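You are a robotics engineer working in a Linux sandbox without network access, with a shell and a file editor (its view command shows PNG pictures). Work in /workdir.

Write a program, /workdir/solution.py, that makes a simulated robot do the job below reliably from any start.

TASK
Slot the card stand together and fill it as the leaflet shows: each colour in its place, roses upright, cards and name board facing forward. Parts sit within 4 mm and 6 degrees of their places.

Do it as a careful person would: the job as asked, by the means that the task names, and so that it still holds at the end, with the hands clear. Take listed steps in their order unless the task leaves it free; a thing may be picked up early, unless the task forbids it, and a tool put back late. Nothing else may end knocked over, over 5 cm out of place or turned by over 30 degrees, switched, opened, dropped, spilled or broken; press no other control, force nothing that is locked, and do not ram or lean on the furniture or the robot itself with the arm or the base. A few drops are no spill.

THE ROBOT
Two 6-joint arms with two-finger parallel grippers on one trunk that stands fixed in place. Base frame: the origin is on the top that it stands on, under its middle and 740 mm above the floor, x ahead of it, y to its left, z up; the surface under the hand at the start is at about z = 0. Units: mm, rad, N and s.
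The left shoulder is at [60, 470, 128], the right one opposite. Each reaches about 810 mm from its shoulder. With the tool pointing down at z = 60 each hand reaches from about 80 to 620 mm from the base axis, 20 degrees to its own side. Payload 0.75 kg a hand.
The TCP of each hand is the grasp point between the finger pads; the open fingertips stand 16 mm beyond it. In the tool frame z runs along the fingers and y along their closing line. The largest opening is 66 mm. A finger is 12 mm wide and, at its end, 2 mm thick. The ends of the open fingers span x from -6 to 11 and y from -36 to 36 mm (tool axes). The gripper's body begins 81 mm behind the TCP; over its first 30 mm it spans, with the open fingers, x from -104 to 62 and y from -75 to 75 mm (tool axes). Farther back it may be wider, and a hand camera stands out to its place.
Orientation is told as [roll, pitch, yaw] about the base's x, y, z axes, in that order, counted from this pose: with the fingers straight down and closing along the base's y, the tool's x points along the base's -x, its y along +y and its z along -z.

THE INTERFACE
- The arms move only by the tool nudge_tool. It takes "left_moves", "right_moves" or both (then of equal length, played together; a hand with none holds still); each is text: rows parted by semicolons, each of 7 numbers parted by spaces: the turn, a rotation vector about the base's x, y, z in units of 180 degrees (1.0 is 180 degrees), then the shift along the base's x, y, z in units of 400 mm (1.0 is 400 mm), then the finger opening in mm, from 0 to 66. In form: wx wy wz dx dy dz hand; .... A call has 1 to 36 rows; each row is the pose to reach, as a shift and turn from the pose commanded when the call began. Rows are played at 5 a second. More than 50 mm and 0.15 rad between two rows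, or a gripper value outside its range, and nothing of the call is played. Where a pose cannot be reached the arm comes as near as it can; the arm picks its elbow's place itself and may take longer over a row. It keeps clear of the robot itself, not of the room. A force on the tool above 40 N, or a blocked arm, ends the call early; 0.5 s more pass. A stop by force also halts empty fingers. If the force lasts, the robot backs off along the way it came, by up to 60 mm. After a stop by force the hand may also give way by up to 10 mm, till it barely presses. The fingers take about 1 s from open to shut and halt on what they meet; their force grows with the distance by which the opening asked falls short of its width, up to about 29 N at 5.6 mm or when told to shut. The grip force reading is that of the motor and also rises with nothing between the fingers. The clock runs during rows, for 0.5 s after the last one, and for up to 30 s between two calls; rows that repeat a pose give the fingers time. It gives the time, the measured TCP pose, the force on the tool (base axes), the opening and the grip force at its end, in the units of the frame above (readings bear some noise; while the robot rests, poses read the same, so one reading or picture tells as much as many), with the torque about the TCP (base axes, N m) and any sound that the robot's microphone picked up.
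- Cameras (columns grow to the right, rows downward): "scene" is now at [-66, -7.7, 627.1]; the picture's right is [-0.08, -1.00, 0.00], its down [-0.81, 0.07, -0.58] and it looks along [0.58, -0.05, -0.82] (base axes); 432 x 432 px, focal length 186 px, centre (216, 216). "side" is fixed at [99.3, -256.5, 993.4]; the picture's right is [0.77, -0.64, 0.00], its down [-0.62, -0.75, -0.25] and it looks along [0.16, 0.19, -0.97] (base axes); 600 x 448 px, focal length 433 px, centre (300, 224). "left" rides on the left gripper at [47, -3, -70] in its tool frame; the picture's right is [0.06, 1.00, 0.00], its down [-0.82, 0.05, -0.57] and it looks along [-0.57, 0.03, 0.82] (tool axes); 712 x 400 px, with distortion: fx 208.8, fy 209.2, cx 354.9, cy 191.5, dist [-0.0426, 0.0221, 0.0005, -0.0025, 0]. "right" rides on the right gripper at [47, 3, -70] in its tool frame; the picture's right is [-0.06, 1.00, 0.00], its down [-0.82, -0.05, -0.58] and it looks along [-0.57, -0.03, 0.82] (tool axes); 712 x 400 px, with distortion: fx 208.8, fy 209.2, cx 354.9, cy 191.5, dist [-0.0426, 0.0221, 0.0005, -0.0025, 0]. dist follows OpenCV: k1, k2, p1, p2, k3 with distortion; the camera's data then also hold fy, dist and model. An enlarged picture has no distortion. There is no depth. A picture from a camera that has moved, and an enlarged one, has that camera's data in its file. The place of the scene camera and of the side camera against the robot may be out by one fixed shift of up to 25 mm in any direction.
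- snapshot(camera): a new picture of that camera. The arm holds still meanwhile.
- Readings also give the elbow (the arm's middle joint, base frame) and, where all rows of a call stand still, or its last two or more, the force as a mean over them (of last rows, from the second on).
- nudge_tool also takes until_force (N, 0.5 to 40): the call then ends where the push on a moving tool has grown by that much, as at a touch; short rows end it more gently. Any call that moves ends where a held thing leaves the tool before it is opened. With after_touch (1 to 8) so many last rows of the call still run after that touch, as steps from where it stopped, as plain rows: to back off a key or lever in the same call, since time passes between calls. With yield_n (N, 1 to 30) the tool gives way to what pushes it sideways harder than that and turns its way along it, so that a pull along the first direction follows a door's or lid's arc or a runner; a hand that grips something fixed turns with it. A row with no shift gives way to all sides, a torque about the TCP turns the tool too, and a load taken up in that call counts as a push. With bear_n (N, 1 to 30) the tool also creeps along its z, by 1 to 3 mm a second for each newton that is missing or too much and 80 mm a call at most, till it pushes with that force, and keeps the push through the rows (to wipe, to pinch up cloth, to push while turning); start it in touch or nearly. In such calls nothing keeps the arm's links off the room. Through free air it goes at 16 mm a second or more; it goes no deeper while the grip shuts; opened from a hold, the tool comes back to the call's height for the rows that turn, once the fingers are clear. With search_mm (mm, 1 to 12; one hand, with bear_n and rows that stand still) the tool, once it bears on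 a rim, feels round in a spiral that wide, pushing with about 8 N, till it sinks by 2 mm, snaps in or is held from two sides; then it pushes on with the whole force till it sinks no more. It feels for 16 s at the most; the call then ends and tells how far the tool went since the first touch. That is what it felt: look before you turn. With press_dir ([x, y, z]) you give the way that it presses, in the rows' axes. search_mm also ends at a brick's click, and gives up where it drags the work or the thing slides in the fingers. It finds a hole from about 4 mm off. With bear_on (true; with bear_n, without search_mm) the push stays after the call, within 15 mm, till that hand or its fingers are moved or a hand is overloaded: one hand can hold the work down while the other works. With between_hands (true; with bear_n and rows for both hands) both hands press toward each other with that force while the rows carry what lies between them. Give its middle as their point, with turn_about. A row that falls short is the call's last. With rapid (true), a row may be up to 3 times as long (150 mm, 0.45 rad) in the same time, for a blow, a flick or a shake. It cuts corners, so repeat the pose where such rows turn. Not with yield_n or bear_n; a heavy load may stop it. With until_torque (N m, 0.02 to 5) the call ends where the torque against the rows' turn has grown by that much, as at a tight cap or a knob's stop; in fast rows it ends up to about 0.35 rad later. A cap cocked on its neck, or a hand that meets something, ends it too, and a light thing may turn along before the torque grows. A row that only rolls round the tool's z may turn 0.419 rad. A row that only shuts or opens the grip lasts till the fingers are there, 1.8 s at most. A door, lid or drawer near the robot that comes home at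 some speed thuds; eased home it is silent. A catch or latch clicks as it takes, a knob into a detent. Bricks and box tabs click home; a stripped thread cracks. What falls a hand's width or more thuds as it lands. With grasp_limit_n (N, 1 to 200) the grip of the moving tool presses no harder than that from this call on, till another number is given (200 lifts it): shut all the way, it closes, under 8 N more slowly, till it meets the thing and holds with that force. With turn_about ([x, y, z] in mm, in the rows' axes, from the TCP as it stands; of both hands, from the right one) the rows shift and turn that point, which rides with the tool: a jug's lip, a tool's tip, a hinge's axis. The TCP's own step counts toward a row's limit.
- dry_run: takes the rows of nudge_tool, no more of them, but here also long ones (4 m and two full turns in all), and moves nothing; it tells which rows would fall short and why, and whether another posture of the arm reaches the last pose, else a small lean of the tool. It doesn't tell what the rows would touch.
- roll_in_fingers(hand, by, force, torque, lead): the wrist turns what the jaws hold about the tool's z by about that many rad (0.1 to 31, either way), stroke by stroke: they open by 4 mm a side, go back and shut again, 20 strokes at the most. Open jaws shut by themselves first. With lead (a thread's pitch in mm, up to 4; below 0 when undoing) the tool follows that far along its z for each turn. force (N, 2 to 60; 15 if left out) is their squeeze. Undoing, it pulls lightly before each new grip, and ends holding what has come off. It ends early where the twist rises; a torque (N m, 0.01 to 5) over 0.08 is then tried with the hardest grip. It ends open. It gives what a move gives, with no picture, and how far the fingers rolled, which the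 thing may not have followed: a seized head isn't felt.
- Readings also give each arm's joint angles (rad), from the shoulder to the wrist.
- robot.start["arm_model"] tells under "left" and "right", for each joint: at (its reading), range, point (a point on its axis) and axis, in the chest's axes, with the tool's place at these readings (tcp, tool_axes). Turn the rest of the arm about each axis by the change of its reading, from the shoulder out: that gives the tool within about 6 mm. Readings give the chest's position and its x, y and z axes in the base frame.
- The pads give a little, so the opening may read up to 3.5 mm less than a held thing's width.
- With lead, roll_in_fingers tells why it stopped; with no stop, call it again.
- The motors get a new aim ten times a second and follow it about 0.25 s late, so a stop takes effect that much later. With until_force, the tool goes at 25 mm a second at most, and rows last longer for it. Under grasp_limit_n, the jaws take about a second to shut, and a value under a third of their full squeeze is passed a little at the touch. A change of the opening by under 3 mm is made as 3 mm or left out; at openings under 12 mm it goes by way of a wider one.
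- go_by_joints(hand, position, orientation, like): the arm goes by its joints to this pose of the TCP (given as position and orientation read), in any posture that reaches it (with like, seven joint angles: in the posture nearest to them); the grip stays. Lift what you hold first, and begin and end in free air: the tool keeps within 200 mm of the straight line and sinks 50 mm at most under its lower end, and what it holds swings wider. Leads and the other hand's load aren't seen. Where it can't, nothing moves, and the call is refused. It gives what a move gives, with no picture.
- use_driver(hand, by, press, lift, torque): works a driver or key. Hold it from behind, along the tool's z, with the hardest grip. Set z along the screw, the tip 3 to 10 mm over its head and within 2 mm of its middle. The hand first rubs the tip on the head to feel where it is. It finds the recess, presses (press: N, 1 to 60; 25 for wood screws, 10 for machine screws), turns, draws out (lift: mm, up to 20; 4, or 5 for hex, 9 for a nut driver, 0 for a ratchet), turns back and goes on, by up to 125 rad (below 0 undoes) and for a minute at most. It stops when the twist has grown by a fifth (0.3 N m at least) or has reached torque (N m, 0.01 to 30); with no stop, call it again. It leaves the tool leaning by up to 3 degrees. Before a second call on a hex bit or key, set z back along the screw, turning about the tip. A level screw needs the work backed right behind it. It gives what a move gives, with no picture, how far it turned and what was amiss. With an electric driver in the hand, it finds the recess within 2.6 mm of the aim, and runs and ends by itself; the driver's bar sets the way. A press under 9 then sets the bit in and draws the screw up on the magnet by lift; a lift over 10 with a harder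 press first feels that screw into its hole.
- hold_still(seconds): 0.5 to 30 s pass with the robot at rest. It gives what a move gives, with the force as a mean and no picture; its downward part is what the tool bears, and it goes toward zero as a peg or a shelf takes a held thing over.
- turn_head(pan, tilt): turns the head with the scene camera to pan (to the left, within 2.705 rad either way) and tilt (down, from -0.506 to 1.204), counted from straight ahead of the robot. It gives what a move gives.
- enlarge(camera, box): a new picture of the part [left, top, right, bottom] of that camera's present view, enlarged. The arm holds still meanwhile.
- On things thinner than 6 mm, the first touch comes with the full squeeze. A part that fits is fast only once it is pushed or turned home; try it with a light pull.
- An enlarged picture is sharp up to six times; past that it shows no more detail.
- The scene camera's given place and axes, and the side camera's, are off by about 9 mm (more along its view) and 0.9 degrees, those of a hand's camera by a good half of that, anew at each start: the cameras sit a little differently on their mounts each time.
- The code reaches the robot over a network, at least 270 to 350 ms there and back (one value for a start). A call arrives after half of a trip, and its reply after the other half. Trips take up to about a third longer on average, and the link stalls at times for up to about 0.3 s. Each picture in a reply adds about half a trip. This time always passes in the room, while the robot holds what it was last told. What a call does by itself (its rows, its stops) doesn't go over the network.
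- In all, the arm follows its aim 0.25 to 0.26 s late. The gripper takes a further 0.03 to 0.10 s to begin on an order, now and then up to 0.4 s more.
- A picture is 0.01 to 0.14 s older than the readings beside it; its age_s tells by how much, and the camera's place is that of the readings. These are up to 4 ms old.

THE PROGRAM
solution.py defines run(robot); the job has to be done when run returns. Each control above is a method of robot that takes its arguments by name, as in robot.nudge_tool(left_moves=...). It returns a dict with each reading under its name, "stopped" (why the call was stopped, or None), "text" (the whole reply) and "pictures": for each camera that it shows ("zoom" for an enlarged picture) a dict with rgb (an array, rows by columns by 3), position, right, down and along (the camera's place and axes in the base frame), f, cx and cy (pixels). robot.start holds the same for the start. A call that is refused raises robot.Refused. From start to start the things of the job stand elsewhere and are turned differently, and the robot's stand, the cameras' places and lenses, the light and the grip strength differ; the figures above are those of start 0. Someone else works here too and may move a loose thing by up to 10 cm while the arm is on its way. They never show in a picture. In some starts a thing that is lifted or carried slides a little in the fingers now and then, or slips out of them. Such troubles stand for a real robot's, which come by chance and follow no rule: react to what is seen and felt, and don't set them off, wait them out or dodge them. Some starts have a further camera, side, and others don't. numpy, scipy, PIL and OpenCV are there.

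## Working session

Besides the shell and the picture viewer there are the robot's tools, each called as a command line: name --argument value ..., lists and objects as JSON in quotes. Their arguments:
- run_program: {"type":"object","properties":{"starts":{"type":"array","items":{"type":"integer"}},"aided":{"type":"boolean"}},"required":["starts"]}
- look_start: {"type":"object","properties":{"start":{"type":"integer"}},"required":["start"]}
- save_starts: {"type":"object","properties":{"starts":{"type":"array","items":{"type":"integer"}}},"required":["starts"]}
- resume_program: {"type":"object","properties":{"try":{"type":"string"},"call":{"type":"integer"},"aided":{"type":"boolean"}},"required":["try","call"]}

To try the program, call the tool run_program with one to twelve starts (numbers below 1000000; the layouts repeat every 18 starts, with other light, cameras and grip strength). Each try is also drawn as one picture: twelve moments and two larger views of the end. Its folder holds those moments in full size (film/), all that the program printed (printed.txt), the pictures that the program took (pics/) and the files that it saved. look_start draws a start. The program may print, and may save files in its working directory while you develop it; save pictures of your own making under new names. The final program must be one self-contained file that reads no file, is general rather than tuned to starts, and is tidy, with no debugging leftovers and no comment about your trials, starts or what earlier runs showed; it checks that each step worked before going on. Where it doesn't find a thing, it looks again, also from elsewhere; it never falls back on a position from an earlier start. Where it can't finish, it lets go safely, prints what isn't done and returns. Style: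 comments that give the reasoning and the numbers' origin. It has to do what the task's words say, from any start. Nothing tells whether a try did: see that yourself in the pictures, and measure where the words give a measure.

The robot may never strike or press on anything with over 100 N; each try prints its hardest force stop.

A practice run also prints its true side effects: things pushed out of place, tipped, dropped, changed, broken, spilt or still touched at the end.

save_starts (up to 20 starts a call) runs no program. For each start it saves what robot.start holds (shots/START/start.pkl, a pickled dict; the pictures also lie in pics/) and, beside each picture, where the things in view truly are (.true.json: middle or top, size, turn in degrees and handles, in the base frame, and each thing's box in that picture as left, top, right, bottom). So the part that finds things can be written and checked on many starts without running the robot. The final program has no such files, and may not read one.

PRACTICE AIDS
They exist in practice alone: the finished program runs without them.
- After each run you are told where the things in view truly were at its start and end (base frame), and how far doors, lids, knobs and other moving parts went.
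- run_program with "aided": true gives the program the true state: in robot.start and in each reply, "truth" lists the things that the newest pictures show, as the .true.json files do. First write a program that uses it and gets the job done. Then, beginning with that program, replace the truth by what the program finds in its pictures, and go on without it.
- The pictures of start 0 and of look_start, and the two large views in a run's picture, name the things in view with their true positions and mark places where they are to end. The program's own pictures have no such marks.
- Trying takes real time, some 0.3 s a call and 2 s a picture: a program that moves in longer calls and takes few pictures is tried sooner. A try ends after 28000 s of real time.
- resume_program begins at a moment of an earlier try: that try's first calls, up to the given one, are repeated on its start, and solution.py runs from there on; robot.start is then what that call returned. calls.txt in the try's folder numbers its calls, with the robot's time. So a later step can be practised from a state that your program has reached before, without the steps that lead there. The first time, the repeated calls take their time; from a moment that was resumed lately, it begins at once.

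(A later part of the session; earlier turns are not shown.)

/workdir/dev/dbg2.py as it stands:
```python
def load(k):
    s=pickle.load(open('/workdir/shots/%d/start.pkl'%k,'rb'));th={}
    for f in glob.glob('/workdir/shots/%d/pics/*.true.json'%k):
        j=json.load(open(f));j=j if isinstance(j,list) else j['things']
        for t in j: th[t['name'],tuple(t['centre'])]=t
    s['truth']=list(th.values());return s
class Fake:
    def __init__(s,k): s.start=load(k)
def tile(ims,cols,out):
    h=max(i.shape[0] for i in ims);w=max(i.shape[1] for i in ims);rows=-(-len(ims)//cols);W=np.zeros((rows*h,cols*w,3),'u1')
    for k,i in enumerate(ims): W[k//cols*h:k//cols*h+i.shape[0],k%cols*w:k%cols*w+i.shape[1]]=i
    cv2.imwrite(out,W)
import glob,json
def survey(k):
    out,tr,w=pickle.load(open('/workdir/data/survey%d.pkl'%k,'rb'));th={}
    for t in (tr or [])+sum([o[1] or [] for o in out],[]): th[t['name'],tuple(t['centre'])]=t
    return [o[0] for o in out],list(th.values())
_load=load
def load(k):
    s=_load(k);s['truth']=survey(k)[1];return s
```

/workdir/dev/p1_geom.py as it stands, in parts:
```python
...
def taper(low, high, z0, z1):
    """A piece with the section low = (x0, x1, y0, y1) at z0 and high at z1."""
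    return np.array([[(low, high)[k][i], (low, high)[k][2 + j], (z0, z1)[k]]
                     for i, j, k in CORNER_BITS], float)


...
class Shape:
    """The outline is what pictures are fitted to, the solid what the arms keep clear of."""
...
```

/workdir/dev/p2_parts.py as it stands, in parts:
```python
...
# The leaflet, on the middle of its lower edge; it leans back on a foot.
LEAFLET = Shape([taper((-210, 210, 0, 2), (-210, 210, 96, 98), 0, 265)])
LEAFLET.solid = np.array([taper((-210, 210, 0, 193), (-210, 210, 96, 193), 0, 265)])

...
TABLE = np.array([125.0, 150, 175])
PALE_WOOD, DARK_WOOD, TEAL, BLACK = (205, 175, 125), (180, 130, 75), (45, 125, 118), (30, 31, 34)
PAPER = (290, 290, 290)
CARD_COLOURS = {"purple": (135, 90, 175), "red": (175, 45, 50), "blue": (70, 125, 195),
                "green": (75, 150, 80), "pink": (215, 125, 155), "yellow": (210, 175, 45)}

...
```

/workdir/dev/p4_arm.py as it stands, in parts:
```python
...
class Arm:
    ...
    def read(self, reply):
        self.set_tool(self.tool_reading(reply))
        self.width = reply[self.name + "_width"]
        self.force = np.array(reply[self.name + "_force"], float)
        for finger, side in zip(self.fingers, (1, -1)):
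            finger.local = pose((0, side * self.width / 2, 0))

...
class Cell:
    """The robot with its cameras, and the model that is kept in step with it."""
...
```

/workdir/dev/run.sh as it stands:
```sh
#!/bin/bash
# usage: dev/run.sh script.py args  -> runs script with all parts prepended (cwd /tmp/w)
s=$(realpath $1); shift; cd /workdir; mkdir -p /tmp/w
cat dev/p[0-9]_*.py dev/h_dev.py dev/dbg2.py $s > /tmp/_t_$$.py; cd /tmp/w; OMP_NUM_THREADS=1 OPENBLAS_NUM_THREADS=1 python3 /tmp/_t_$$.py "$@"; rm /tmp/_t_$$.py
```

View /tmp/w/o.png

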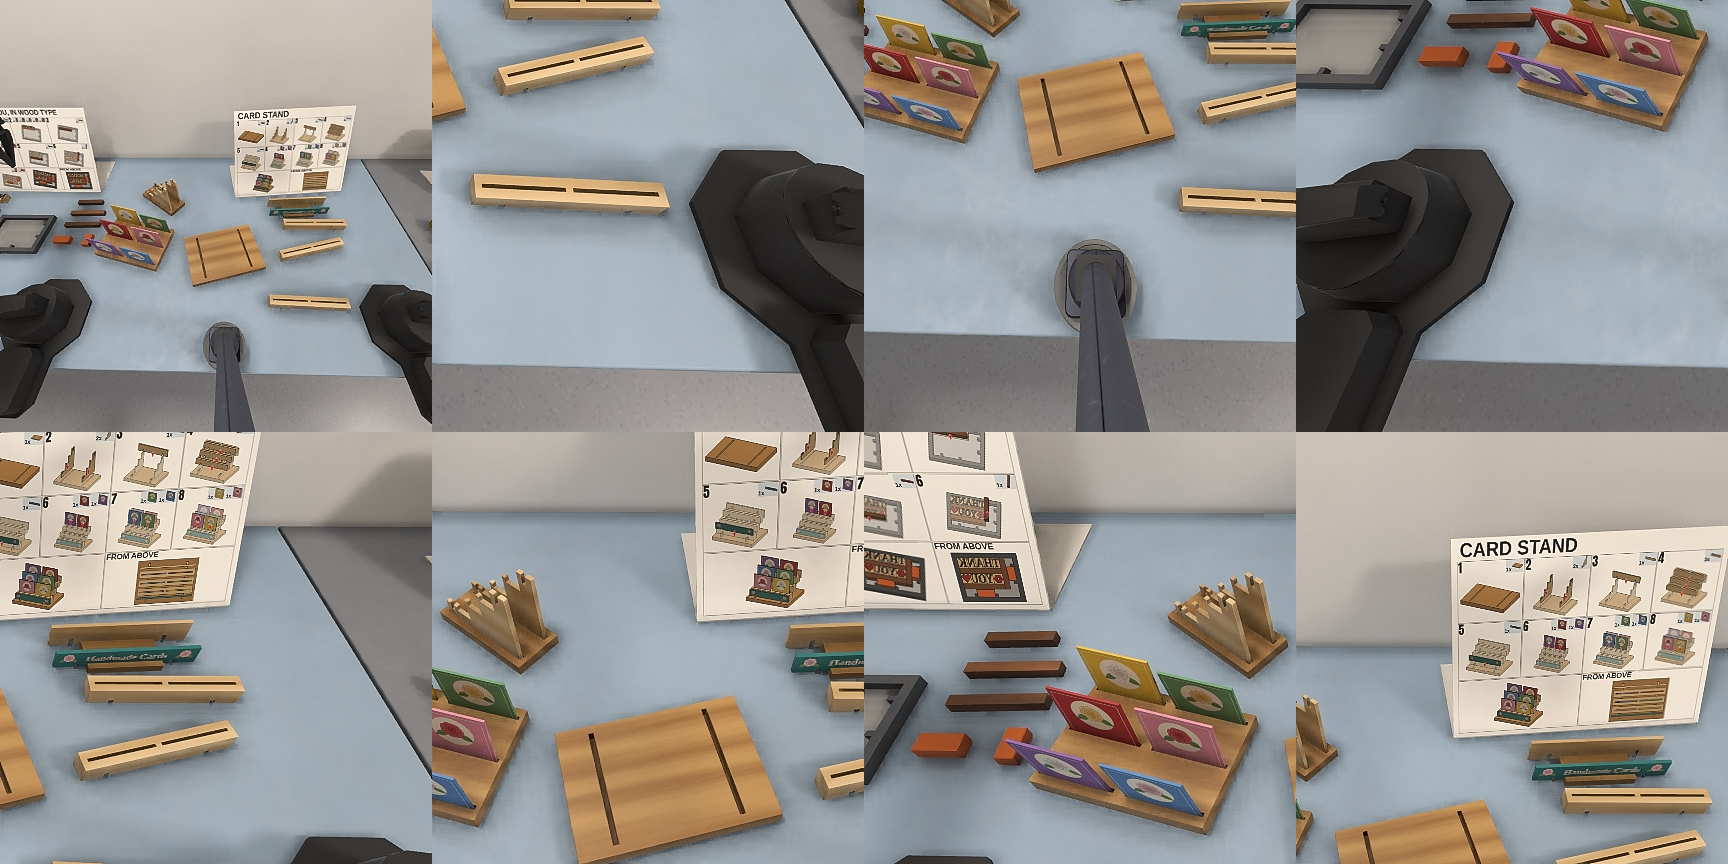

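```bash
cd /workdir; cp -r dev /tmp/dev_bak_1015; python3 - <<'E'
import re
s=open('dev/p2_parts.py').read()
s=s.replace('''LEAFLET = Shape([taper((-210, 210, 0, 2), (-210, 210, 96, 98), 0, 265)])
LEAFLET.solid = np.array([taper((-210, 210, 0, 193), (-210, 210, 96, 193), 0, 265)])''','''LEAFLET = Shape([taper((-210, 210, 0, 2), (-210, 210, 134, 136), 0, 265)])
LEAFLET.solid = np.array([taper((-210, 210, 0, 193), (-210, 210, 134, 140), 0, 265)])''')
s=s.replace('''PALE_WOOD, DARK_WOOD, TEAL, BLACK = (205, 175, 125), (180, 130, 75), (45, 125, 118), (30, 31, 34)
PAPER = (290, 290, 290)
CARD_COLOURS = {"purple": (135, 90, 175), "red": (175, 45, 50), "blue": (70, 125, 195),
                "green": (75, 150, 80), "pink": (215, 125, 155), "yellow": (210, 175, 45)}''','''PALE_WOOD, DARK_WOOD, TEAL, BLACK = (180, 160, 122), (147, 118, 82), (55, 125, 125), (30, 31, 34)
PAPER = (225, 232, 236)
CARD_COLOURS = {"purple": (128, 108, 185), "red": (165, 60, 62), "blue": (100, 145, 205),
                "green": (90, 132, 85), "pink": (195, 130, 150), "yellow": (200, 172, 70)}''')
open('dev/p2_parts.py','w').write(s)
E
cat > /tmp/v2.py <<'E'
ims=[]
for k in (0,4,7,9):
    r=Fake(k);c=Cell(r);P,T=survey(k)
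    import glob
    L=[t for t in T if 'leaflet' in t['name'].lower() or 'card stand' in t['name'] and 'base' not in t['name']]
    print(k,L)
    im=P[7]['rgb'][...,::-1];ims.append(im)
tile(ims,4,'/tmp/w/o.png')
E
dev/run.sh /tmp/v2.py; grep -l -i leaflet shots/*/pics/*.true.json | head; grep -h -i -A3 leaflet shots/*/pics/*.true.json | head -30; cat dev/t11.py
```

```text
0 []
4 []
7 []
9 []
shots/10/pics/000_left.true.json
shots/10/pics/000_right.true.json
shots/10/pics/000_scene.true.json
shots/10/pics/000_side.true.json
shots/12/pics/000_left.true.json
shots/12/pics/000_right.true.json
shots/12/pics/000_scene.true.json
shots/12/pics/000_side.true.json
shots/13/pics/000_left.true.json
shots/13/pics/000_right.true.json
{"time_s": 0.0, "things": [{"name": "card stand base", "centre": [338.0, -60.0, 10.0], "size": [224.0, 162.0, 19.0], "yaw": 167.0, "tilt": 0, "foot_top_z": [0.0, 19.0], "box": [81, -56, 291, 176]}, {"name": "stepped side panel", "centre": [469.0, 151.0, 64.0], "size": [6.0, 140.0, 118.0], "yaw": -170.0, "tilt": 0, "foot_top_z": [5.0, 123.0], "box": [329, 178, 424, 245]}, {"name": "stepped side panel", "centre": [512.0, 158.0, 64.0], "size": [6.0, 140.0, 118.0], "yaw": -170.0, "tilt": 0, "foot_top_z": [5.0, 123.0], "box": [337, 200, 423, 267]}, {"name": "card ledge", "centre": [220.0, -332.0, 15.0], "size": [208.0, 26.0, 30.0], "yaw": -88.0, "tilt": 0, "foot_top_z": [0.0, 30.0], "box": [-232, -135, -91, -87]}, {"name": "card ledge", "centre": [28.0, -202.0, 15.0], "size": [208.0, 26.0, 30.0], "yaw": -102.0, "tilt": 0, "foot_top_z": [0.0, 30.0]}, {"name": "card ledge", "centre": [284.0, -316.0, 15.0], "size": [208.0, 26.0, 30.0], "yaw": -86.0, "tilt": 0, "foot_top_z": [0.0, 30.0], "box": [-195, -46, 52, 46]}, {"name": "name board", "centre": [376.0, -344.0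, 21.0], "size": [208.0, 6.0, 32.0], "yaw": -108.0, "tilt": 0, "foot_top_z": [5.0, 37.0], "box": [-156, 90, 101, 159]}, {"name": "back rail", "centre": [416.0, -357.0, 25.0], "size": [208.0, 6.0, 40.0], "yaw": -108.0, "tilt": 0, "foot_top_z": [5.0, 45.0], "box": [-152, 118, 110, 187]}, {"name": "greeting card", "centre": [257.0, 150.0, 50.0], "size": [90.0, 3.0, 90.0], "yaw": -95.0, "tilt": 3, "foot_top_z": [5.0, 95.0], "box": [349, -2, 468, 24]}, {"name": "greeting card", "centre": [326.0, 252.0, 50.0], "size": [90.0, 3.0, 90.0], "yaw": -95.0, "tilt": 3, "foot_top_z": [5.0, 95.0], "box": [432, 84, 547, 117]}, {"name": "greeting card", "centre": [193.0, 155.0, 50.0], "size": [90.0, 3.0, 90.0], "yaw": -95.0, "tilt": 3, "foot_top_z": [5.0, 95.0]}, {"name": "greeting card", "centre": [312.0, 145.0, 50.0], "size": [90.0, 3.0, 90.0], "yaw": -95.0, "tilt": 3, "foot_top_z": [5.0, 95.0], "box": [344, 72, 445, 92]}, {"name": "greeting card", "centre": [202.0, 263.0, 50.0], "size": [90.0, 3.0, 90.0], "yaw": -95.0, "tilt": 3, "foot_top_z": [5.0, 95.0]}, {"name": "greeting card", "centre": [267.0, 257.0, 50.0], "size": [90.0, 3.0, 90.0], "yaw": -95.0, "tilt": 3, "foot_top_z": [5.0, 95.0], "box": [449, 16, 601, 40]}, {"name": "wide slotted block", "centre": [260.0, 204.0, 10.0], "size": [212.0, 148.0, 20.0], "yaw": -95.0, "tilt": 0, "foot_top_z": [0.0, 20.0], "box": [338, -46, 580, 101]}, {"name": "card stand leaflet", "centre": [581.0, -190.0, 133.0], "size": [420.0, 193.0, 265.0], "yaw": -91.0, "tilt": 0, "foot_top_z": [0.0, 265.0], "box": [-213, 189, 309, 475]}]}
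--
{"time_s": 0.0, "things": [{"name": "card stand base", "centre": [338.0, -60.0, 10.0], "size": [224.0, 162.0, 19.0], "yaw": 167.0, "tilt": 0, "foot_top_z": [0.0, 19.0], "box": [374, -53, 626, 168]}, {"name": "stepped side panel", "centre": [469.0, 151.0, 64.0], "size": [6.0, 140.0, 118.0], "yaw": -170.0, "tilt": 0, "foot_top_z": [5.0, 123.0], "box": [539, 151, 682, 209]}, {"name": "stepped side panel", "centre": [512.0, 158.0, 64.0], "size": [6.0, 140.0, 118.0], "yaw": -170.0, "tilt": 0, "foot_top_z": [5.0, 123.0], "box": [623, 181, 656, 210]}, {"name": "card ledge", "centre": [220.0, -332.0, 15.0], "size": [208.0, 26.0, 30.0], "yaw": -88.0, "tilt": 0, "foot_top_z": [0.0, 30.0]}, {"name": "card ledge", "centre": [28.0, -202.0, 15.0], "size": [208.0, 26.0, 30.0], "yaw": -102.0, "tilt": 0, "foot_top_z": [0.0, 30.0]}, {"name": "card ledge", "centre": [284.0, -316.0, 15.0], "size": [208.0, 26.0, 30.0], "yaw": -86.0, "tilt": 0, "foot_top_z": [0.0, 30.0], "box": [80, -40, 331, 44]}, {"name": "name board", "centre": [376.0, -344.0, 21.0], "size": [208.0, 6.0, 32.0], "yaw": -108.0, "tilt": 0, "foot_top_z": [5.0, 37.0], "box": [110, 82, 314, 143]}, {"name": "back rail", "centre": [416.0, -357.0, 25.0], "size": [208.0, 6.0, 40.0], "yaw": -108.0, "tilt": 0, "foot_top_z": [5.0, 45.0], "box": [118, 117, 309, 175]}, {"name": "greeting card", "centre": [257.0, 150.0, 50.0], "size": [90.0, 3.0, 90.0], "yaw": -95.0, "tilt": 3, "foot_top_z": [5.0, 95.0]}, {"name": "greeting card", "centre": [326.0, 252.0, 50.0], "size": [90.0, 3.0, 90.0], "yaw": -95.0, "tilt": 3, "foot_top_z": [5.0, 95.0], "box": [824, -17, 882, 2]}, {"name": "greeting card", "centre": [193.0, 155.0, 50.0], "size": [90.0, 3.0, 90.0], "yaw": -95.0, "tilt": 3, "foot_top_z": [5.0, 95.0]}, {"name": "greeting card", "centre":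 [312.0, 145.0, 50.0], "size": [90.0, 3.0, 90.0], "yaw": -95.0, "tilt": 3, "foot_top_z": [5.0, 95.0], "box": [651, -60, 898, 25]}, {"name": "greeting card", "centre": [202.0, 263.0, 50.0], "size": [90.0, 3.0, 90.0], "yaw": -95.0, "tilt": 3, "foot_top_z": [5.0, 95.0]}, {"name": "greeting card", "centre": [267.0, 257.0, 50.0], "size": [90.0, 3.0, 90.0], "yaw": -95.0, "tilt": 3, "foot_top_z": [5.0, 95.0]}, {"name": "wide slotted block", "centre": [260.0, 204.0, 10.0], "size": [212.0, 148.0, 20.0], "yaw": -95.0, "tilt": 0, "foot_top_z": [0.0, 20.0], "box": [609, -130, 928, 50]}, {"name": "card stand leaflet", "centre": [581.0, -190.0, 133.0], "size": [420.0, 193.0, 265.0], "yaw": -91.0, "tilt": 0, "foot_top_z": [0.0, 265.0], "box": [180, 178, 530, 427]}]}
--
{"time_s": 0.0, "things": [{"name": "card stand base", "centre": [338.0, -60.0, 10.0], "size": [224.0, 162.0, 19.0], "yaw": 167.0, "tilt": 0, "foot_top_z": [0.0, 19.0], "box": [187, 189, 238, 245]}, {"name": "stepped side panel", "centre": [469.0, 151.0, 64.0], "size": [6.0, 140.0, 118.0], "yaw": -170.0, "tilt": 0, "foot_top_z": [5.0, 123.0], "box": [140, 173, 176, 197]}, {"name": "stepped side panel", "centre": [512.0, 158.0, 64.0], "size": [6.0, 140.0, 118.0], "yaw": -170.0, "tilt": 0, "foot_top_z": [5.0, 123.0], "box": [139, 164, 165, 188]}, {"name": "card ledge", "centre": [220.0, -332.0, 15.0], "size": [208.0, 26.0, 30.0], "yaw": -88.0, "tilt": 0, "foot_top_z": [0.0, 30.0], "box": [266, 225, 328, 244]}, {"name": "card ledge", "centre": [28.0, -202.0, 15.0], "size": [208.0, 26.0, 30.0], "yaw": -102.0, "tilt": 0, "foot_top_z": [0.0, 30.0], "box": [239, 288, 315, 307]}, {"name": "card ledge", "centre": [284.0, -316.0, 15.0], "size": [208.0, 26.0, 30.0], "yaw": -86.0, "tilt": 0, "foot_top_z": [0.0, 30.0], "box": [257, 210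, 316, 229]}, {"name": "name board", "centre": [376.0, -344.0, 21.0], "size": [208.0, 6.0, 32.0], "yaw": -108.0, "tilt": 0, "foot_top_z": [5.0, 37.0], "box": [259, 191, 316, 205]}, {"name": "back rail", "centre": [416.0, -357.0, 25.0], "size": [208.0, 6.0, 40.0], "yaw": -108.0, "tilt": 0, "foot_top_z": [5.0, 45.0], "box": [260, 181, 316, 197]}, {"name": "greeting card", "centre": [257.0, 150.0, 50.0], "size": [90.0, 3.0, 90.0], "yaw": -95.0, "tilt": 3, "foot_top_z": [5.0, 95.0], "box": [135, 226, 170, 240]}, {"name": "greeting card", "centre": [326.0, 252.0, 50.0], "size": [90.0, 3.0, 90.0], "yaw": -95.0, "tilt": 3, "foot_top_z": [5.0, 95.0], "box": [106, 211, 141, 226]}, {"name": "greeting card", "centre": [193.0, 155.0, 50.0], "size": [90.0, 3.0, 90.0], "yaw": -95.0, "tilt": 3, "foot_top_z": [5.0, 95.0], "box": [131, 247, 168, 257]}, {"name": "greeting card", "centre": [312.0, 145.0, 50.0], "size": [90.0, 3.0, 90.0], "yaw": -95.0, "tilt": 3, "foot_top_z": [5.0, 95.0], "box": [139, 213, 171, 225]}, {"name": "greeting card", "centre": [202.0, 263.0, 50.0], "size": [90.0, 3.0, 90.0], "yaw": -95.0, "tilt": 3, "foot_top_z": [5.0, 95.0], "box": [93, 248, 134, 258]}, {"name": "greeting card", "centre": [267.0, 257.0, 50.0], "size": [90.0, 3.0, 90.0], "yaw": -95.0, "tilt": 3, "foot_top_z": [5.0, 95.0], "box": [100, 227, 138, 241]}, {"name": "wide slotted block", "centre": [260.0, 204.0, 10.0], "size": [212.0, 148.0, 20.0], "yaw": -95.0, "tilt": 0, "foot_top_z": [0.0, 20.0], "box": [103, 220, 174, 263]}, {"name": "card stand leaflet", "centre": [581.0, -190.0, 133.0], "size": [420.0, 193.0, 265.0], "yaw": -91.0, "tilt": 0, "foot_top_z": [0.0, 265.0], "box": [182, 100, 297, 188]}]}
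--
{"time_s": 0.0, "things": [{"name": "card stand base", "centre": [338.0, -60.0, 10.0], "size": [224.0, 162.0, 19.0], "yaw": 167.0, "tilt": 0, "foot_top_z": [0.0, 19.0], "box": [248, 146, 369, 254]}, {"name": "stepped side panel", "centre": [469.0, 151.0, 64.0], "size": [6.0, 140.0, 118.0], "yaw": -170.0, "tilt": 0, "foot_top_z": [5.0, 123.0], "box": [252, 89, 304, 121]}, {"name": "stepped side panel", "centre": [512.0, 158.0, 64.0], "size": [6.0, 140.0, 118.0], "yaw": -170.0, "tilt": 0, "foot_top_z": [5.0, 123.0], "box": [263, 75, 314, 107]}, {"name": "card ledge", "centre": [220.0, -332.0, 15.0], "size": [208.0, 26.0, 30.0], "yaw": -88.0, "tilt": 0, "foot_top_z": [0.0, 30.0], "box": [327, 278, 372, 320]}, {"name": "card ledge", "centre": [28.0, -202.0, 15.0], "size": [208.0, 26.0, 30.0], "yaw": -102.0, "tilt": 0, "foot_top_z": [0.0, 30.0], "box": [229, 299, 298, 388]}, {"name": "card ledge", "centre": [284.0, -316.0, 15.0], "size": [208.0, 26.0, 30.0], "yaw": -86.0, "tilt": 0, "foot_top_z": [0.0, 30.0], "box": [340, 252, 422, 306]}, {"name": "name board", "centre": [376.0, -344.0, 21.0], "size": [208.0, 6.0, 32.0], "yaw": -108.0, "tilt": 0, "foot_top_z": [5.0, 37.0], "box": [411, 246, 450, 306]}, {"name": "back rail", "centre": [416.0, -357.0, 25.0], "size": [208.0, 6.0, 40.0], "yaw": -108.0, "tilt": 0, "foot_top_z": [5.0, 45.0], "box": [409, 212, 467, 296]}, {"name": "greeting card", "centre": [257.0, 150.0, 50.0], "size": [90.0, 3.0, 90.0], "yaw": -95.0, "tilt": 3, "foot_top_z": [5.0, 95.0], "box": [199, 137, 230, 180]}, {"name": "greeting card", "centre": [326.0, 252.0, 50.0], "size": [90.0, 3.0, 90.0], "yaw": -95.0, "tilt": 3, "foot_top_z": [5.0, 95.0], "box": [188, 90, 218, 134]}, {"name": "greeting card", "centre": [193.0, 155.0, 50.0], "size": [90.0, 3.0, 90.0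], "yaw": -95.0, "tilt": 3, "foot_top_z": [5.0, 95.0], "box": [175, 157, 210, 197]}, {"name": "greeting card", "centre": [312.0, 145.0, 50.0], "size": [90.0, 3.0, 90.0], "yaw": -95.0, "tilt": 3, "foot_top_z": [5.0, 95.0], "box": [217, 123, 249, 164]}, {"name": "greeting card", "centre": [202.0, 263.0, 50.0], "size": [90.0, 3.0, 90.0], "yaw": -95.0, "tilt": 3, "foot_top_z": [5.0, 95.0], "box": [144, 125, 179, 166]}, {"name": "greeting card", "centre": [267.0, 257.0, 50.0], "size": [90.0, 3.0, 90.0], "yaw": -95.0, "tilt": 3, "foot_top_z": [5.0, 95.0], "box": [168, 106, 199, 150]}, {"name": "wide slotted block", "centre": [260.0, 204.0, 10.0], "size": [212.0, 148.0, 20.0], "yaw": -95.0, "tilt": 0, "foot_top_z": [0.0, 20.0], "box": [147, 107, 255, 205]}, {"name": "card stand leaflet", "centre": [581.0, -190.0, 133.0], "size": [420.0, 193.0, 265.0], "yaw": -91.0, "tilt": 0, "foot_top_z": [0.0, 265.0], "box": [324, 25, 549, 247]}]}
--
{"time_s": 0.0, "things": [{"name": "card stand base", "centre": [207.0, -2.0, 10.0], "size": [224.0, 162.0, 19.0], "yaw": 165.0, "tilt": 0, "foot_top_z": [0.0, 19.0], "box": [164, -45, 324, 103]}, {"name": "stepped side panel", "centre": [496.0, 230.0, 64.0], "size": [6.0, 140.0, 118.0], "yaw": 151.0, "tilt": 0, "foot_top_z": [5.0, 123.0], "box": [364, 181, 426, 232]}, {"name": "stepped side panel", "centre": [535.0, 209.0, 64.0], "size": [6.0, 140.0, 118.0], "yaw": 151.0, "tilt": 0, "foot_top_z": [5.0, 123.0], "box": [347, 198, 410, 249]}, {"name": "card ledge", "centre": [62.0, -224.0, 15.0], "size": [208.0, 26.0, 30.0], "yaw": 122.0, "tilt": 0, "foot_top_z": [0.0, 30.0]}, {"name": "card ledge", "centre": [232.0, -265.0, 15.0], "size": [208.0, 26.0, 30.0], "yaw": -88.0, "tilt": 0, "foot_top_z": [0.0, 30.0], "box": [-232, -135, 127, 1]}, {"name":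 "card ledge", "centre": [421.0, -3.0, 15.0], "size": [208.0, 26.0, 30.0], "yaw": -111.0, "tilt": 0, "foot_top_z": [0.0, 30.0], "box": [198, 114, 328, 186]}, {"name": "name board", "centre": [372.0, -300.0, 21.0], "size": [208.0, 6.0, 32.0], "yaw": -76.0, "tilt": 0, "foot_top_z": [5.0, 37.0], "box": [-39, 78, 139, 119]}, {"name": "back rail", "centre": [413.0, -290.0, 25.0], "size": [208.0, 6.0, 40.0], "yaw": -76.0, "tilt": 0, "foot_top_z": [5.0, 45.0], "box": [79, 116, 157, 136]}, {"name": "greeting card", "centre": [220.0, 203.0, 50.0], "size": [90.0, 3.0, 90.0], "yaw": -104.0, "tilt": 3, "foot_top_z": [5.0, 95.0], "box": [382, -26, 479, 28]}, {"name": "greeting card", "centre": [304.0, 294.0, 50.0], "size": [90.0, 3.0, 90.0], "yaw": -104.0, "tilt": 3, "foot_top_z": [5.0, 95.0], "box": [437, 82, 526, 124]}, {"name": "greeting card", "centre": [157.0, 218.0, 50.0], "size": [90.0, 3.0, 90.0], "yaw": -104.0, "tilt": 3, "foot_top_z": [5.0, 95.0]}, {"name": "greeting card", "centre": [274.0, 190.0, 50.0], "size": [90.0, 3.0, 90.0], "yaw": -104.0, "tilt": 3, "foot_top_z": [5.0, 95.0], "box": [365, 43, 449, 80]}, {"name": "greeting card", "centre": [182.0, 323.0, 50.0], "size": [90.0, 3.0, 90.0], "yaw": -104.0, "tilt": 3, "foot_top_z": [5.0, 95.0], "box": [495, -64, 682, 1]}, {"name": "greeting card", "centre": [245.0, 308.0, 50.0], "size": [90.0, 3.0, 90.0], "yaw": -104.0, "tilt": 3, "foot_top_z": [5.0, 95.0], "box": [462, 25, 575, 66]}, {"name": "card stand leaflet", "centre": [598.0, -122.0, 133.0], "size": [420.0, 193.0, 265.0], "yaw": -89.0, "tilt": 0, "foot_top_z": [0.0, 265.0], "box": [-16, 173, 323, 428]}, {"name": "low slotted block", "centre": [393.0, -295.0, 7.0], "size": [110.0, 68.0, 13.0], "yaw": -76.0, "tilt": 0, "foot_top_z": [0.0, 13.0], "box": [22, 82, 138,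 140]}]}
--
{"time_s": 0.0, "things": [{"name": "card stand base", "centre": [207.0, -2.0, 10.0], "size": [224.0, 162.0, 19.0], "yaw": 165.0, "tilt": 0, "foot_top_z": [0.0, 19.0], "box": [351, -46, 576, 88]}, {"name": "stepped side panel", "centre": [496.0, 230.0, 64.0], "size": [6.0, 140.0, 118.0], "yaw": 151.0, "tilt": 0, "foot_top_z": [5.0, 123.0]}, {"name": "stepped side panel", "centre": [535.0, 209.0, 64.0], "size": [6.0, 140.0, 118.0], "yaw": 151.0, "tilt": 0, "foot_top_z": [5.0, 123.0]}, {"name": "card ledge", "centre": [62.0, -224.0, 15.0], "size": [208.0, 26.0, 30.0], "yaw": 122.0, "tilt": 0, "foot_top_z": [0.0, 30.0]}, {"name": "card ledge", "centre": [232.0, -265.0, 15.0], "size": [208.0, 26.0, 30.0], "yaw": -88.0, "tilt": 0, "foot_top_z": [0.0, 30.0], "box": [27, -66, 299, -18]}, {"name": "card ledge", "centre": [421.0, -3.0, 15.0], "size": [208.0, 26.0, 30.0], "yaw": -111.0, "tilt": 0, "foot_top_z": [0.0, 30.0], "box": [353, 112, 490, 169]}, {"name": "name board", "centre": [372.0, -300.0, 21.0], "size": [208.0, 6.0, 32.0], "yaw": -76.0, "tilt": 0, "foot_top_z": [5.0, 37.0], "box": [127, 87, 280, 135]}, {"name": "back rail", "centre": [413.0, -290.0, 25.0], "size": [208.0, 6.0, 40.0], "yaw": -76.0, "tilt": 0, "foot_top_z": [5.0, 45.0], "box": [148, 120, 293, 166]}, {"name": "greeting card", "centre": [220.0, 203.0, 50.0], "size": [90.0, 3.0, 90.0], "yaw": -104.0, "tilt": 3, "foot_top_z": [5.0, 95.0]}, {"name": "greeting card", "centre": [304.0, 294.0, 50.0], "size": [90.0, 3.0, 90.0], "yaw": -104.0, "tilt": 3, "foot_top_z": [5.0, 95.0], "box": [801, -2, 877, 30]}, {"name": "greeting card", "centre": [157.0, 218.0, 50.0], "size": [90.0, 3.0, 90.0], "yaw": -104.0, "tilt": 3, "foot_top_z": [5.0, 95.0]}, {"name": "greeting card", "centre": [274.0, 190.0, 50.0],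 "size": [90.0, 3.0, 90.0], "yaw": -104.0, "tilt": 3, "foot_top_z": [5.0, 95.0], "box": [646, -111, 919, 30]}, {"name": "greeting card", "centre": [182.0, 323.0, 50.0], "size": [90.0, 3.0, 90.0], "yaw": -104.0, "tilt": 3, "foot_top_z": [5.0, 95.0]}, {"name": "greeting card", "centre": [245.0, 308.0, 50.0], "size": [90.0, 3.0, 90.0], "yaw": -104.0, "tilt": 3, "foot_top_z": [5.0, 95.0]}, {"name": "card stand leaflet", "centre": [598.0, -122.0, 133.0], "size": [420.0, 193.0, 265.0], "yaw": -89.0, "tilt": 0, "foot_top_z": [0.0, 265.0], "box": [162, 191, 515, 429]}, {"name": "low slotted block", "centre": [393.0, -295.0, 7.0], "size": [110.0, 68.0, 13.0], "yaw": -76.0, "tilt": 0, "foot_top_z": [0.0, 13.0], "box": [167, 88, 264, 155]}]}
< truncated lines 26-29 >
... "size": [90.0, 3.0, 90.0], "yaw": -104.0, "tilt": 3, "foot_top_z": [5.0, 95.0], "box": [179, 170, 214, 196]}, {"name": "greeting card", "centre": [304.0, 294.0, 50.0], "size": [90.0, 3.0, 90.0], "yaw": -104.0, "tilt": 3, "foot_top_z": [5.0, 95.0], "box": [159, 131, 194, 159]}, {"name": "greeting card", "centre": [157.0, 218.0, 50.0], "size": [90.0, 3.0, 90.0], "yaw": -104.0, "tilt": 3, "foot_top_z": [5.0, 95.0], "box": [165, 191, 203, 213]}, {"name": "greeting card", "centre": [274.0, 190.0, 50.0], "size": [90.0, 3.0, 90.0], "yaw": -104.0, "tilt": 3, "foot_top_z": [5.0, 95.0], "box": [190, 154, 225, 178]}, {"name": "greeting card", "centre": [182.0, 323.0, 50.0], "size": [90.0, 3.0, 90.0], "yaw": -104.0, "tilt": 3, "foot_top_z": [5.0, 95.0], "box": [131, 171, 171, 194]}, {"name": "greeting card", "centre": [245.0, 308.0, 50.0], "size": [90.0, 3.0, 90.0], "yaw": -104.0, "tilt": 3, "foot_top_z": [5.0, 95.0], "box": [147, 150, 183, 176]}, {"name": "card stand leaflet", "centre": [598.0, -122.0, 133.0], "size": [420.0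, 193.0, 265.0], "yaw": -89.0, "tilt": 0, "foot_top_z": [0.0, 265.0], "box": [270, 6, 455, 152]}, {"name": "low slotted block", "centre": [393.0, -295.0, 7.0], "size": [110.0, 68.0, 13.0], "yaw": -76.0, "tilt": 0, "foot_top_z": [0.0, 13.0], "box": [370, 171, 403, 197]}]}
--
{"time_s": 0.0, "things": [{"name": "card stand base", "centre": [209.0, 32.0, 10.0], "size": [224.0, 162.0, 19.0], "yaw": -173.0, "tilt": 0, "foot_top_z": [0.0, 19.0], "box": [11, -70, 216, 43]}, {"name": "stepped side panel", "centre": [500.0, 279.0, 64.0], "size": [6.0, 140.0, 118.0], "yaw": 149.0, "tilt": 0, "foot_top_z": [5.0, 123.0], "box": [281, 147, 354, 198]}, {"name": "stepped side panel", "centre": [537.0, 256.0, 64.0], "size": [6.0, 140.0, 118.0], "yaw": 149.0, "tilt": 0, "foot_top_z": [5.0, 123.0], "box": [275, 178, 341, 213]}, {"name": "card ledge", "centre": [34.0, -231.0, 15.0], "size": [208.0, 26.0, 30.0], "yaw": -121.0, "tilt": 0, "foot_top_z": [0.0, 30.0]}, {"name": "card ledge", "centre": [179.0, -196.0, 15.0], "size": [208.0, 26.0, 30.0], "yaw": 80.0, "tilt": 0, "foot_top_z": [0.0, 30.0]}, {"name": "card ledge", "centre": [286.0, -196.0, 15.0], "size": [208.0, 26.0, 30.0], "yaw": -73.0, "tilt": 0, "foot_top_z": [0.0, 30.0], "box": [-232, -135, 13, 8]}, {"name": "name board", "centre": [381.0, -239.0, 21.0], "size": [208.0, 6.0, 32.0], "yaw": -104.0, "tilt": 0, "foot_top_z": [5.0, 37.0], "box": [-174, 14, 61, 95]}, {"name": "back rail", "centre": [421.0, -249.0, 25.0], "size": [208.0, 6.0, 40.0], "yaw": -104.0, "tilt": 0, "foot_top_z": [5.0, 45.0], "box": [-165, 47, 74, 124]}, {"name": "greeting card", "centre": [217.0, 286.0, 50.0], "size": [90.0, 3.0, 90.0], "yaw": -124.0, "tilt": 3, "foot_top_z": [5.0, 95.0], "box": [343, -38, 360, -20]}, {"name": "greeting card", "centre": [327.0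, 342.0, 50.0], "size": [90.0, 3.0, 90.0], "yaw": -124.0, "tilt": 3, "foot_top_z": [5.0, 95.0], "box": [331, 31, 397, 94]}, {"name": "greeting card", "centre": [163.0, 322.0, 50.0], "size": [90.0, 3.0, 90.0], "yaw": -124.0, "tilt": 3, "foot_top_z": [5.0, 95.0]}, {"name": "greeting card", "centre": [263.0, 255.0, 50.0], "size": [90.0, 3.0, 90.0], "yaw": -124.0, "tilt": 3, "foot_top_z": [5.0, 95.0], "box": [262, -39, 331, 30]}, {"name": "greeting card", "centre": [224.0, 411.0, 50.0], "size": [90.0, 3.0, 90.0], "yaw": -124.0, "tilt": 3, "foot_top_z": [5.0, 95.0], "box": [429, -40, 501, 1]}, {"name": "greeting card", "centre": [278.0, 375.0, 50.0], "size": [90.0, 3.0, 90.0], "yaw": -124.0, "tilt": 3, "foot_top_z": [5.0, 95.0], "box": [368, -34, 438, 47]}, {"name": "card stand leaflet", "centre": [576.0, -60.0, 133.0], "size": [420.0, 193.0, 265.0], "yaw": -92.0, "tilt": 0, "foot_top_z": [0.0, 265.0], "box": [-165, 113, 266, 343]}, {"name": "low slotted block", "centre": [401.0, -244.0, 7.0], "size": [110.0, 68.0, 13.0], "yaw": -104.0, "tilt": 0, "foot_top_z": [0.0, 13.0], "box": [-176, 7, 37, 105]}]}
--
{"time_s": 0.0, "things": [{"name": "card stand base", "centre": [209.0, 32.0, 10.0], "size": [224.0, 162.0, 19.0], "yaw": -173.0, "tilt": 0, "foot_top_z": [0.0, 19.0], "box": [363, -43, 550, 88]}, {"name": "stepped side panel", "centre": [500.0, 279.0, 64.0], "size": [6.0, 140.0, 118.0], "yaw": 149.0, "tilt": 0, "foot_top_z": [5.0, 123.0]}, {"name": "stepped side panel", "centre": [537.0, 256.0, 64.0], "size": [6.0, 140.0, 118.0], "yaw": 149.0, "tilt": 0, "foot_top_z": [5.0, 123.0], "box": [576, 251, 597, 260]}, {"name": "card ledge", "centre": [34.0, -231.0, 15.0], "size": [208.0, 26.0, 30.0], "yaw": -121.0, "tilt": 0, "foot_top_z": [0.0, 30.0]}, {"name": "card ledge", "centre":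 [179.0, -196.0, 15.0], "size": [208.0, 26.0, 30.0], "yaw": 80.0, "tilt": 0, "foot_top_z": [0.0, 30.0]}, {"name": "card ledge", "centre": [286.0, -196.0, 15.0], "size": [208.0, 26.0, 30.0], "yaw": -73.0, "tilt": 0, "foot_top_z": [0.0, 30.0], "box": [137, -18, 324, 98]}, {"name": "name board", "centre": [381.0, -239.0, 21.0], "size": [208.0, 6.0, 32.0], "yaw": -104.0, "tilt": 0, "foot_top_z": [5.0, 37.0], "box": [131, 116, 305, 158]}, {"name": "back rail", "centre": [421.0, -249.0, 25.0], "size": [208.0, 6.0, 40.0], "yaw": -104.0, "tilt": 0, "foot_top_z": [5.0, 45.0], "box": [138, 144, 303, 179]}, {"name": "greeting card", "centre": [217.0, 286.0, 50.0], "size": [90.0, 3.0, 90.0], "yaw": -124.0, "tilt": 3, "foot_top_z": [5.0, 95.0]}, {"name": "greeting card", "centre": [327.0, 342.0, 50.0], "size": [90.0, 3.0, 90.0], "yaw": -124.0, "tilt": 3, "foot_top_z": [5.0, 95.0], "box": [740, -9, 879, 84]}, {"name": "greeting card", "centre": [163.0, 322.0, 50.0], "size": [90.0, 3.0, 90.0], "yaw": -124.0, "tilt": 3, "foot_top_z": [5.0, 95.0]}, {"name": "greeting card", "centre": [263.0, 255.0, 50.0], "size": [90.0, 3.0, 90.0], "yaw": -124.0, "tilt": 3, "foot_top_z": [5.0, 95.0], "box": [679, -130, 928, 16]}, {"name": "greeting card", "centre": [224.0, 411.0, 50.0], "size": [90.0, 3.0, 90.0], "yaw": -124.0, "tilt": 3, "foot_top_z": [5.0, 95.0]}, {"name": "greeting card", "centre": [278.0, 375.0, 50.0], "size": [90.0, 3.0, 90.0], "yaw": -124.0, "tilt": 3, "foot_top_z": [5.0, 95.0]}, {"name": "card stand leaflet", "centre": [576.0, -60.0, 133.0], "size": [420.0, 193.0, 265.0], "yaw": -92.0, "tilt": 0, "foot_top_z": [0.0, 265.0], "box": [191, 188, 576, 430]}, {"name": "low slotted block", "centre": [401.0, -244.0, 7.0], "size": [110.0, 68.0, 13.0], "yaw": -104.0, "tilt": 0, "foot_top_z":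 [0.0, 13.0], "box": [186, 115, 273, 166]}]}
--
{"time_s": 0.0, "things": [{"name": "card stand base", "centre": [209.0, 32.0, 10.0], "size": [224.0, 162.0, 19.0], "yaw": -173.0, "tilt": 0, "foot_top_z": [0.0, 19.0], "box": [184, 205, 233, 265]}, {"name": "stepped side panel", "centre": [500.0, 279.0, 64.0], "size": [6.0, 140.0, 118.0], "yaw": 149.0, "tilt": 0, "foot_top_z": [5.0, 123.0], "box": [145, 154, 170, 177]}, {"name": "stepped side panel", "centre": [537.0, 256.0, 64.0], "size": [6.0, 140.0, 118.0], "yaw": 149.0, "tilt": 0, "foot_top_z": [5.0, 123.0], "box": [152, 148, 177, 171]}, {"name": "card ledge", "centre": [34.0, -231.0, 15.0], "size": [208.0, 26.0, 30.0], "yaw": -121.0, "tilt": 0, "foot_top_z": [0.0, 30.0], "box": [256, 264, 327, 314]}, {"name": "card ledge", "centre": [179.0, -196.0, 15.0], "size": [208.0, 26.0, 30.0], "yaw": 80.0, "tilt": 0, "foot_top_z": [0.0, 30.0], "box": [242, 232, 305, 255]}, {"name": "card ledge", "centre": [286.0, -196.0, 15.0], "size": [208.0, 26.0, 30.0], "yaw": -73.0, "tilt": 0, "foot_top_z": [0.0, 30.0], "box": [242, 207, 298, 227]}, {"name": "name board", "centre": [381.0, -239.0, 21.0], "size": [208.0, 6.0, 32.0], "yaw": -104.0, "tilt": 0, "foot_top_z": [5.0, 37.0], "box": [253, 187, 307, 206]}, {"name": "back rail", "centre": [421.0, -249.0, 25.0], "size": [208.0, 6.0, 40.0], "yaw": -104.0, "tilt": 0, "foot_top_z": [5.0, 45.0], "box": [254, 178, 309, 198]}, {"name": "greeting card", "centre": [217.0, 286.0, 50.0], "size": [90.0, 3.0, 90.0], "yaw": -124.0, "tilt": 3, "foot_top_z": [5.0, 95.0], "box": [121, 207, 146, 233]}, {"name": "greeting card", "centre": [327.0, 342.0, 50.0], "size": [90.0, 3.0, 90.0], "yaw": -124.0, "tilt": 3, "foot_top_z": [5.0, 95.0], "box": [116, 181, 139, 207]}, {"name": "greeting card", "centre":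 [163.0, 322.0, 50.0], "size": [90.0, 3.0, 90.0], "yaw": -124.0, "tilt": 3, "foot_top_z": [5.0, 95.0], "box": [103, 221, 133, 246]}, {"name": "greeting card", "centre": [263.0, 255.0, 50.0], "size": [90.0, 3.0, 90.0], "yaw": -124.0, "tilt": 3, "foot_top_z": [5.0, 95.0], "box": [133, 197, 158, 221]}, {"name": "greeting card", "centre": [224.0, 411.0, 50.0], "size": [90.0, 3.0, 90.0], "yaw": -124.0, "tilt": 3, "foot_top_z": [5.0, 95.0], "box": [84, 204, 110, 226]}, {"name": "greeting card", "centre": [278.0, 375.0, 50.0], "size": [90.0, 3.0, 90.0], "yaw": -124.0, "tilt": 3, "foot_top_z": [5.0, 95.0], "box": [102, 191, 127, 217]}, {"name": "card stand leaflet", "centre": [576.0, -60.0, 133.0], "size": [420.0, 193.0, 265.0], "yaw": -92.0, "tilt": 0, "foot_top_z": [0.0, 265.0], "box": [183, 94, 301, 183]}, {"name": "low slotted block", "centre": [401.0, -244.0, 7.0], "size": [110.0, 68.0, 13.0], "yaw": -104.0, "tilt": 0, "foot_top_z": [0.0, 13.0], "box": [263, 188, 293, 205]}]}
--
{"time_s": 0.0, "things": [{"name": "card stand base", "centre": [209.0, 32.0, 10.0], "size": [224.0, 162.0, 19.0], "yaw": -173.0, "tilt": 0, "foot_top_z": [0.0, 19.0], "box": [243, 144, 321, 242]}, {"name": "stepped side panel", "centre": [500.0, 279.0, 64.0], "size": [6.0, 140.0, 118.0], "yaw": 149.0, "tilt": 0, "foot_top_z": [5.0, 123.0], "box": [154, 68, 205, 99]}, {"name": "stepped side panel", "centre": [537.0, 256.0, 64.0], "size": [6.0, 140.0, 118.0], "yaw": 149.0, "tilt": 0, "foot_top_z": [5.0, 123.0], "box": [163, 54, 214, 85]}, {"name": "card ledge", "centre": [34.0, -231.0, 15.0], "size": [208.0, 26.0, 30.0], "yaw": -121.0, "tilt": 0, "foot_top_z": [0.0, 30.0], "box": [351, 232, 433, 282]}, {"name": "card ledge", "centre": [179.0, -196.0, 15.0], "size": [208.0, 26.0, 30.0], "yaw": 80.0,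 "tilt": 0, "foot_top_z": [0.0, 30.0], "box": [331, 189, 417, 210]}, {"name": "card ledge", "centre": [286.0, -196.0, 15.0], "size": [208.0, 26.0, 30.0], "yaw": -73.0, "tilt": 0, "foot_top_z": [0.0, 30.0], "box": [330, 140, 412, 178]}, {"name": "name board", "centre": [381.0, -239.0, 21.0], "size": [208.0, 6.0, 32.0], "yaw": -104.0, "tilt": 0, "foot_top_z": [5.0, 37.0], "box": [344, 111, 377, 121]}, {"name": "back rail", "centre": [421.0, -249.0, 25.0], "size": [208.0, 6.0, 40.0], "yaw": -104.0, "tilt": 0, "foot_top_z": [5.0, 45.0], "box": [399, 101, 432, 115]}, {"name": "greeting card", "centre": [217.0, 286.0, 50.0], "size": [90.0, 3.0, 90.0], "yaw": -124.0, "tilt": 3, "foot_top_z": [5.0, 95.0], "box": [155, 177, 196, 204]}, {"name": "greeting card", "centre": [327.0, 342.0, 50.0], "size": [90.0, 3.0, 90.0], "yaw": -124.0, "tilt": 3, "foot_top_z": [5.0, 95.0], "box": [131, 132, 172, 161]}, {"name": "greeting card", "centre": [163.0, 322.0, 50.0], "size": [90.0, 3.0, 90.0], "yaw": -124.0, "tilt": 3, "foot_top_z": [5.0, 95.0], "box": [139, 202, 182, 225]}, {"name": "greeting card", "centre": [263.0, 255.0, 50.0], "size": [90.0, 3.0, 90.0], "yaw": -124.0, "tilt": 3, "foot_top_z": [5.0, 95.0], "box": [167, 159, 208, 184]}, {"name": "greeting card", "centre": [224.0, 411.0, 50.0], "size": [90.0, 3.0, 90.0], "yaw": -124.0, "tilt": 3, "foot_top_z": [5.0, 95.0], "box": [100, 178, 146, 203]}, {"name": "greeting card", "centre": [278.0, 375.0, 50.0], "size": [90.0, 3.0, 90.0], "yaw": -124.0, "tilt": 3, "foot_top_z": [5.0, 95.0], "box": [116, 154, 159, 182]}, {"name": "card stand leaflet", "centre": [576.0, -60.0, 133.0], "size": [420.0, 193.0, 265.0], "yaw": -92.0, "tilt": 0, "foot_top_z": [0.0, 265.0], "box": [216, 0, 410, 89]}, {"name": "low slotted block", "centre": [401.0, -244.0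, 7.0], "size": [110.0, 68.0, 13.0], "yaw": -104.0, "tilt": 0, "foot_top_z": [0.0, 13.0], "box": [362, 119, 386, 128]}]}
import collections
D=collections.defaultdict(list);ims=[]
for k in range(18):
    r=Fake(k);c=Cell(r);m=c.model;B,kit=scene_from_truth(m,r.start['truth']);P,T=survey(k);vs=[View(p,c.scene) for p in P[1:7]]
    q=m.fit(vs,list(B.values()));v0=View(P[0],c.scene)
    g=np.mgrid[-60:660:16,-560:480:16,0:1].reshape(3,-1).T
    gain=(balanced(v0,v0.project(apply(inv(c.scene.world),g)))/np.maximum(v0.image,1e-3))[216,216]
    E=collections.defaultdict(list)
    for v in vs:
        px=np.mgrid[4:428:3,4:428:3].reshape(2,-1).T.astype(float);d,col=m.trace(v,v.rays(px));col2=m.trace(v,v.rays(px+2))[1];col3=m.trace(v,v.rays(px-2))[1]
        ok=(abs(col-col2).max(1)<1)&(abs(col-col3).max(1)<1)&np.isfinite(d);seen=v.colours(px[:,None])[:,0]*gain
        for nm,cc in dict(pale=PALE_WOOD,dark=DARK_WOOD,teal=TEAL,**CARD_COLOURS).items():
            cc=np.array(cc,float);s=col@cc/(cc@cc);is_=ok&(np.linalg.norm(col-s[:,None]*cc,axis=1)<.5)
            E[nm+'_top']+=list(seen[is_&(s>.9)]);E[nm+'_side']+=list(seen[is_&(s>.5)&(s<.7)])
    p=P[7];v=View(p,c.scene);E['wall']=list(v.image[10:40,150:250].reshape(-1,3)*gain);E['paper']=list(v.image[130:220,190:290].reshape(-1,3)*gain)
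    for n,x in E.items():
        if len(x)>15: D[n].append(np.median(x,0))
    print(k,gain,tw(inv(camera_pose(P[0]))@c.scene.world),'worst',min((round(a,2),b.name) for b,(a,n) in q.items() if n>20))
    if k in(4,6,9,15): ims.append(np.clip(v0.image*gain,0,255).astype('u1')[...,::-1])
for n,x in D.items():
    x=np.array(x);l=np.log(x+12);f=np.c_[l[:,0]-l[:,2],l[:,1]-(l[:,0]+l[:,2])/2,l.mean(1)]
    print('%-12s'%n,len(x),np.median(x,0).round(),'a,b,l',f.mean(0),'sd',f.std(0))
l=np.log(TABLE+12);print('table',l[0]-l[2],l[1]-(l[0]+l[2])/2,l.mean())
tile(ims,4,'/workdir/pics/a.png')
```

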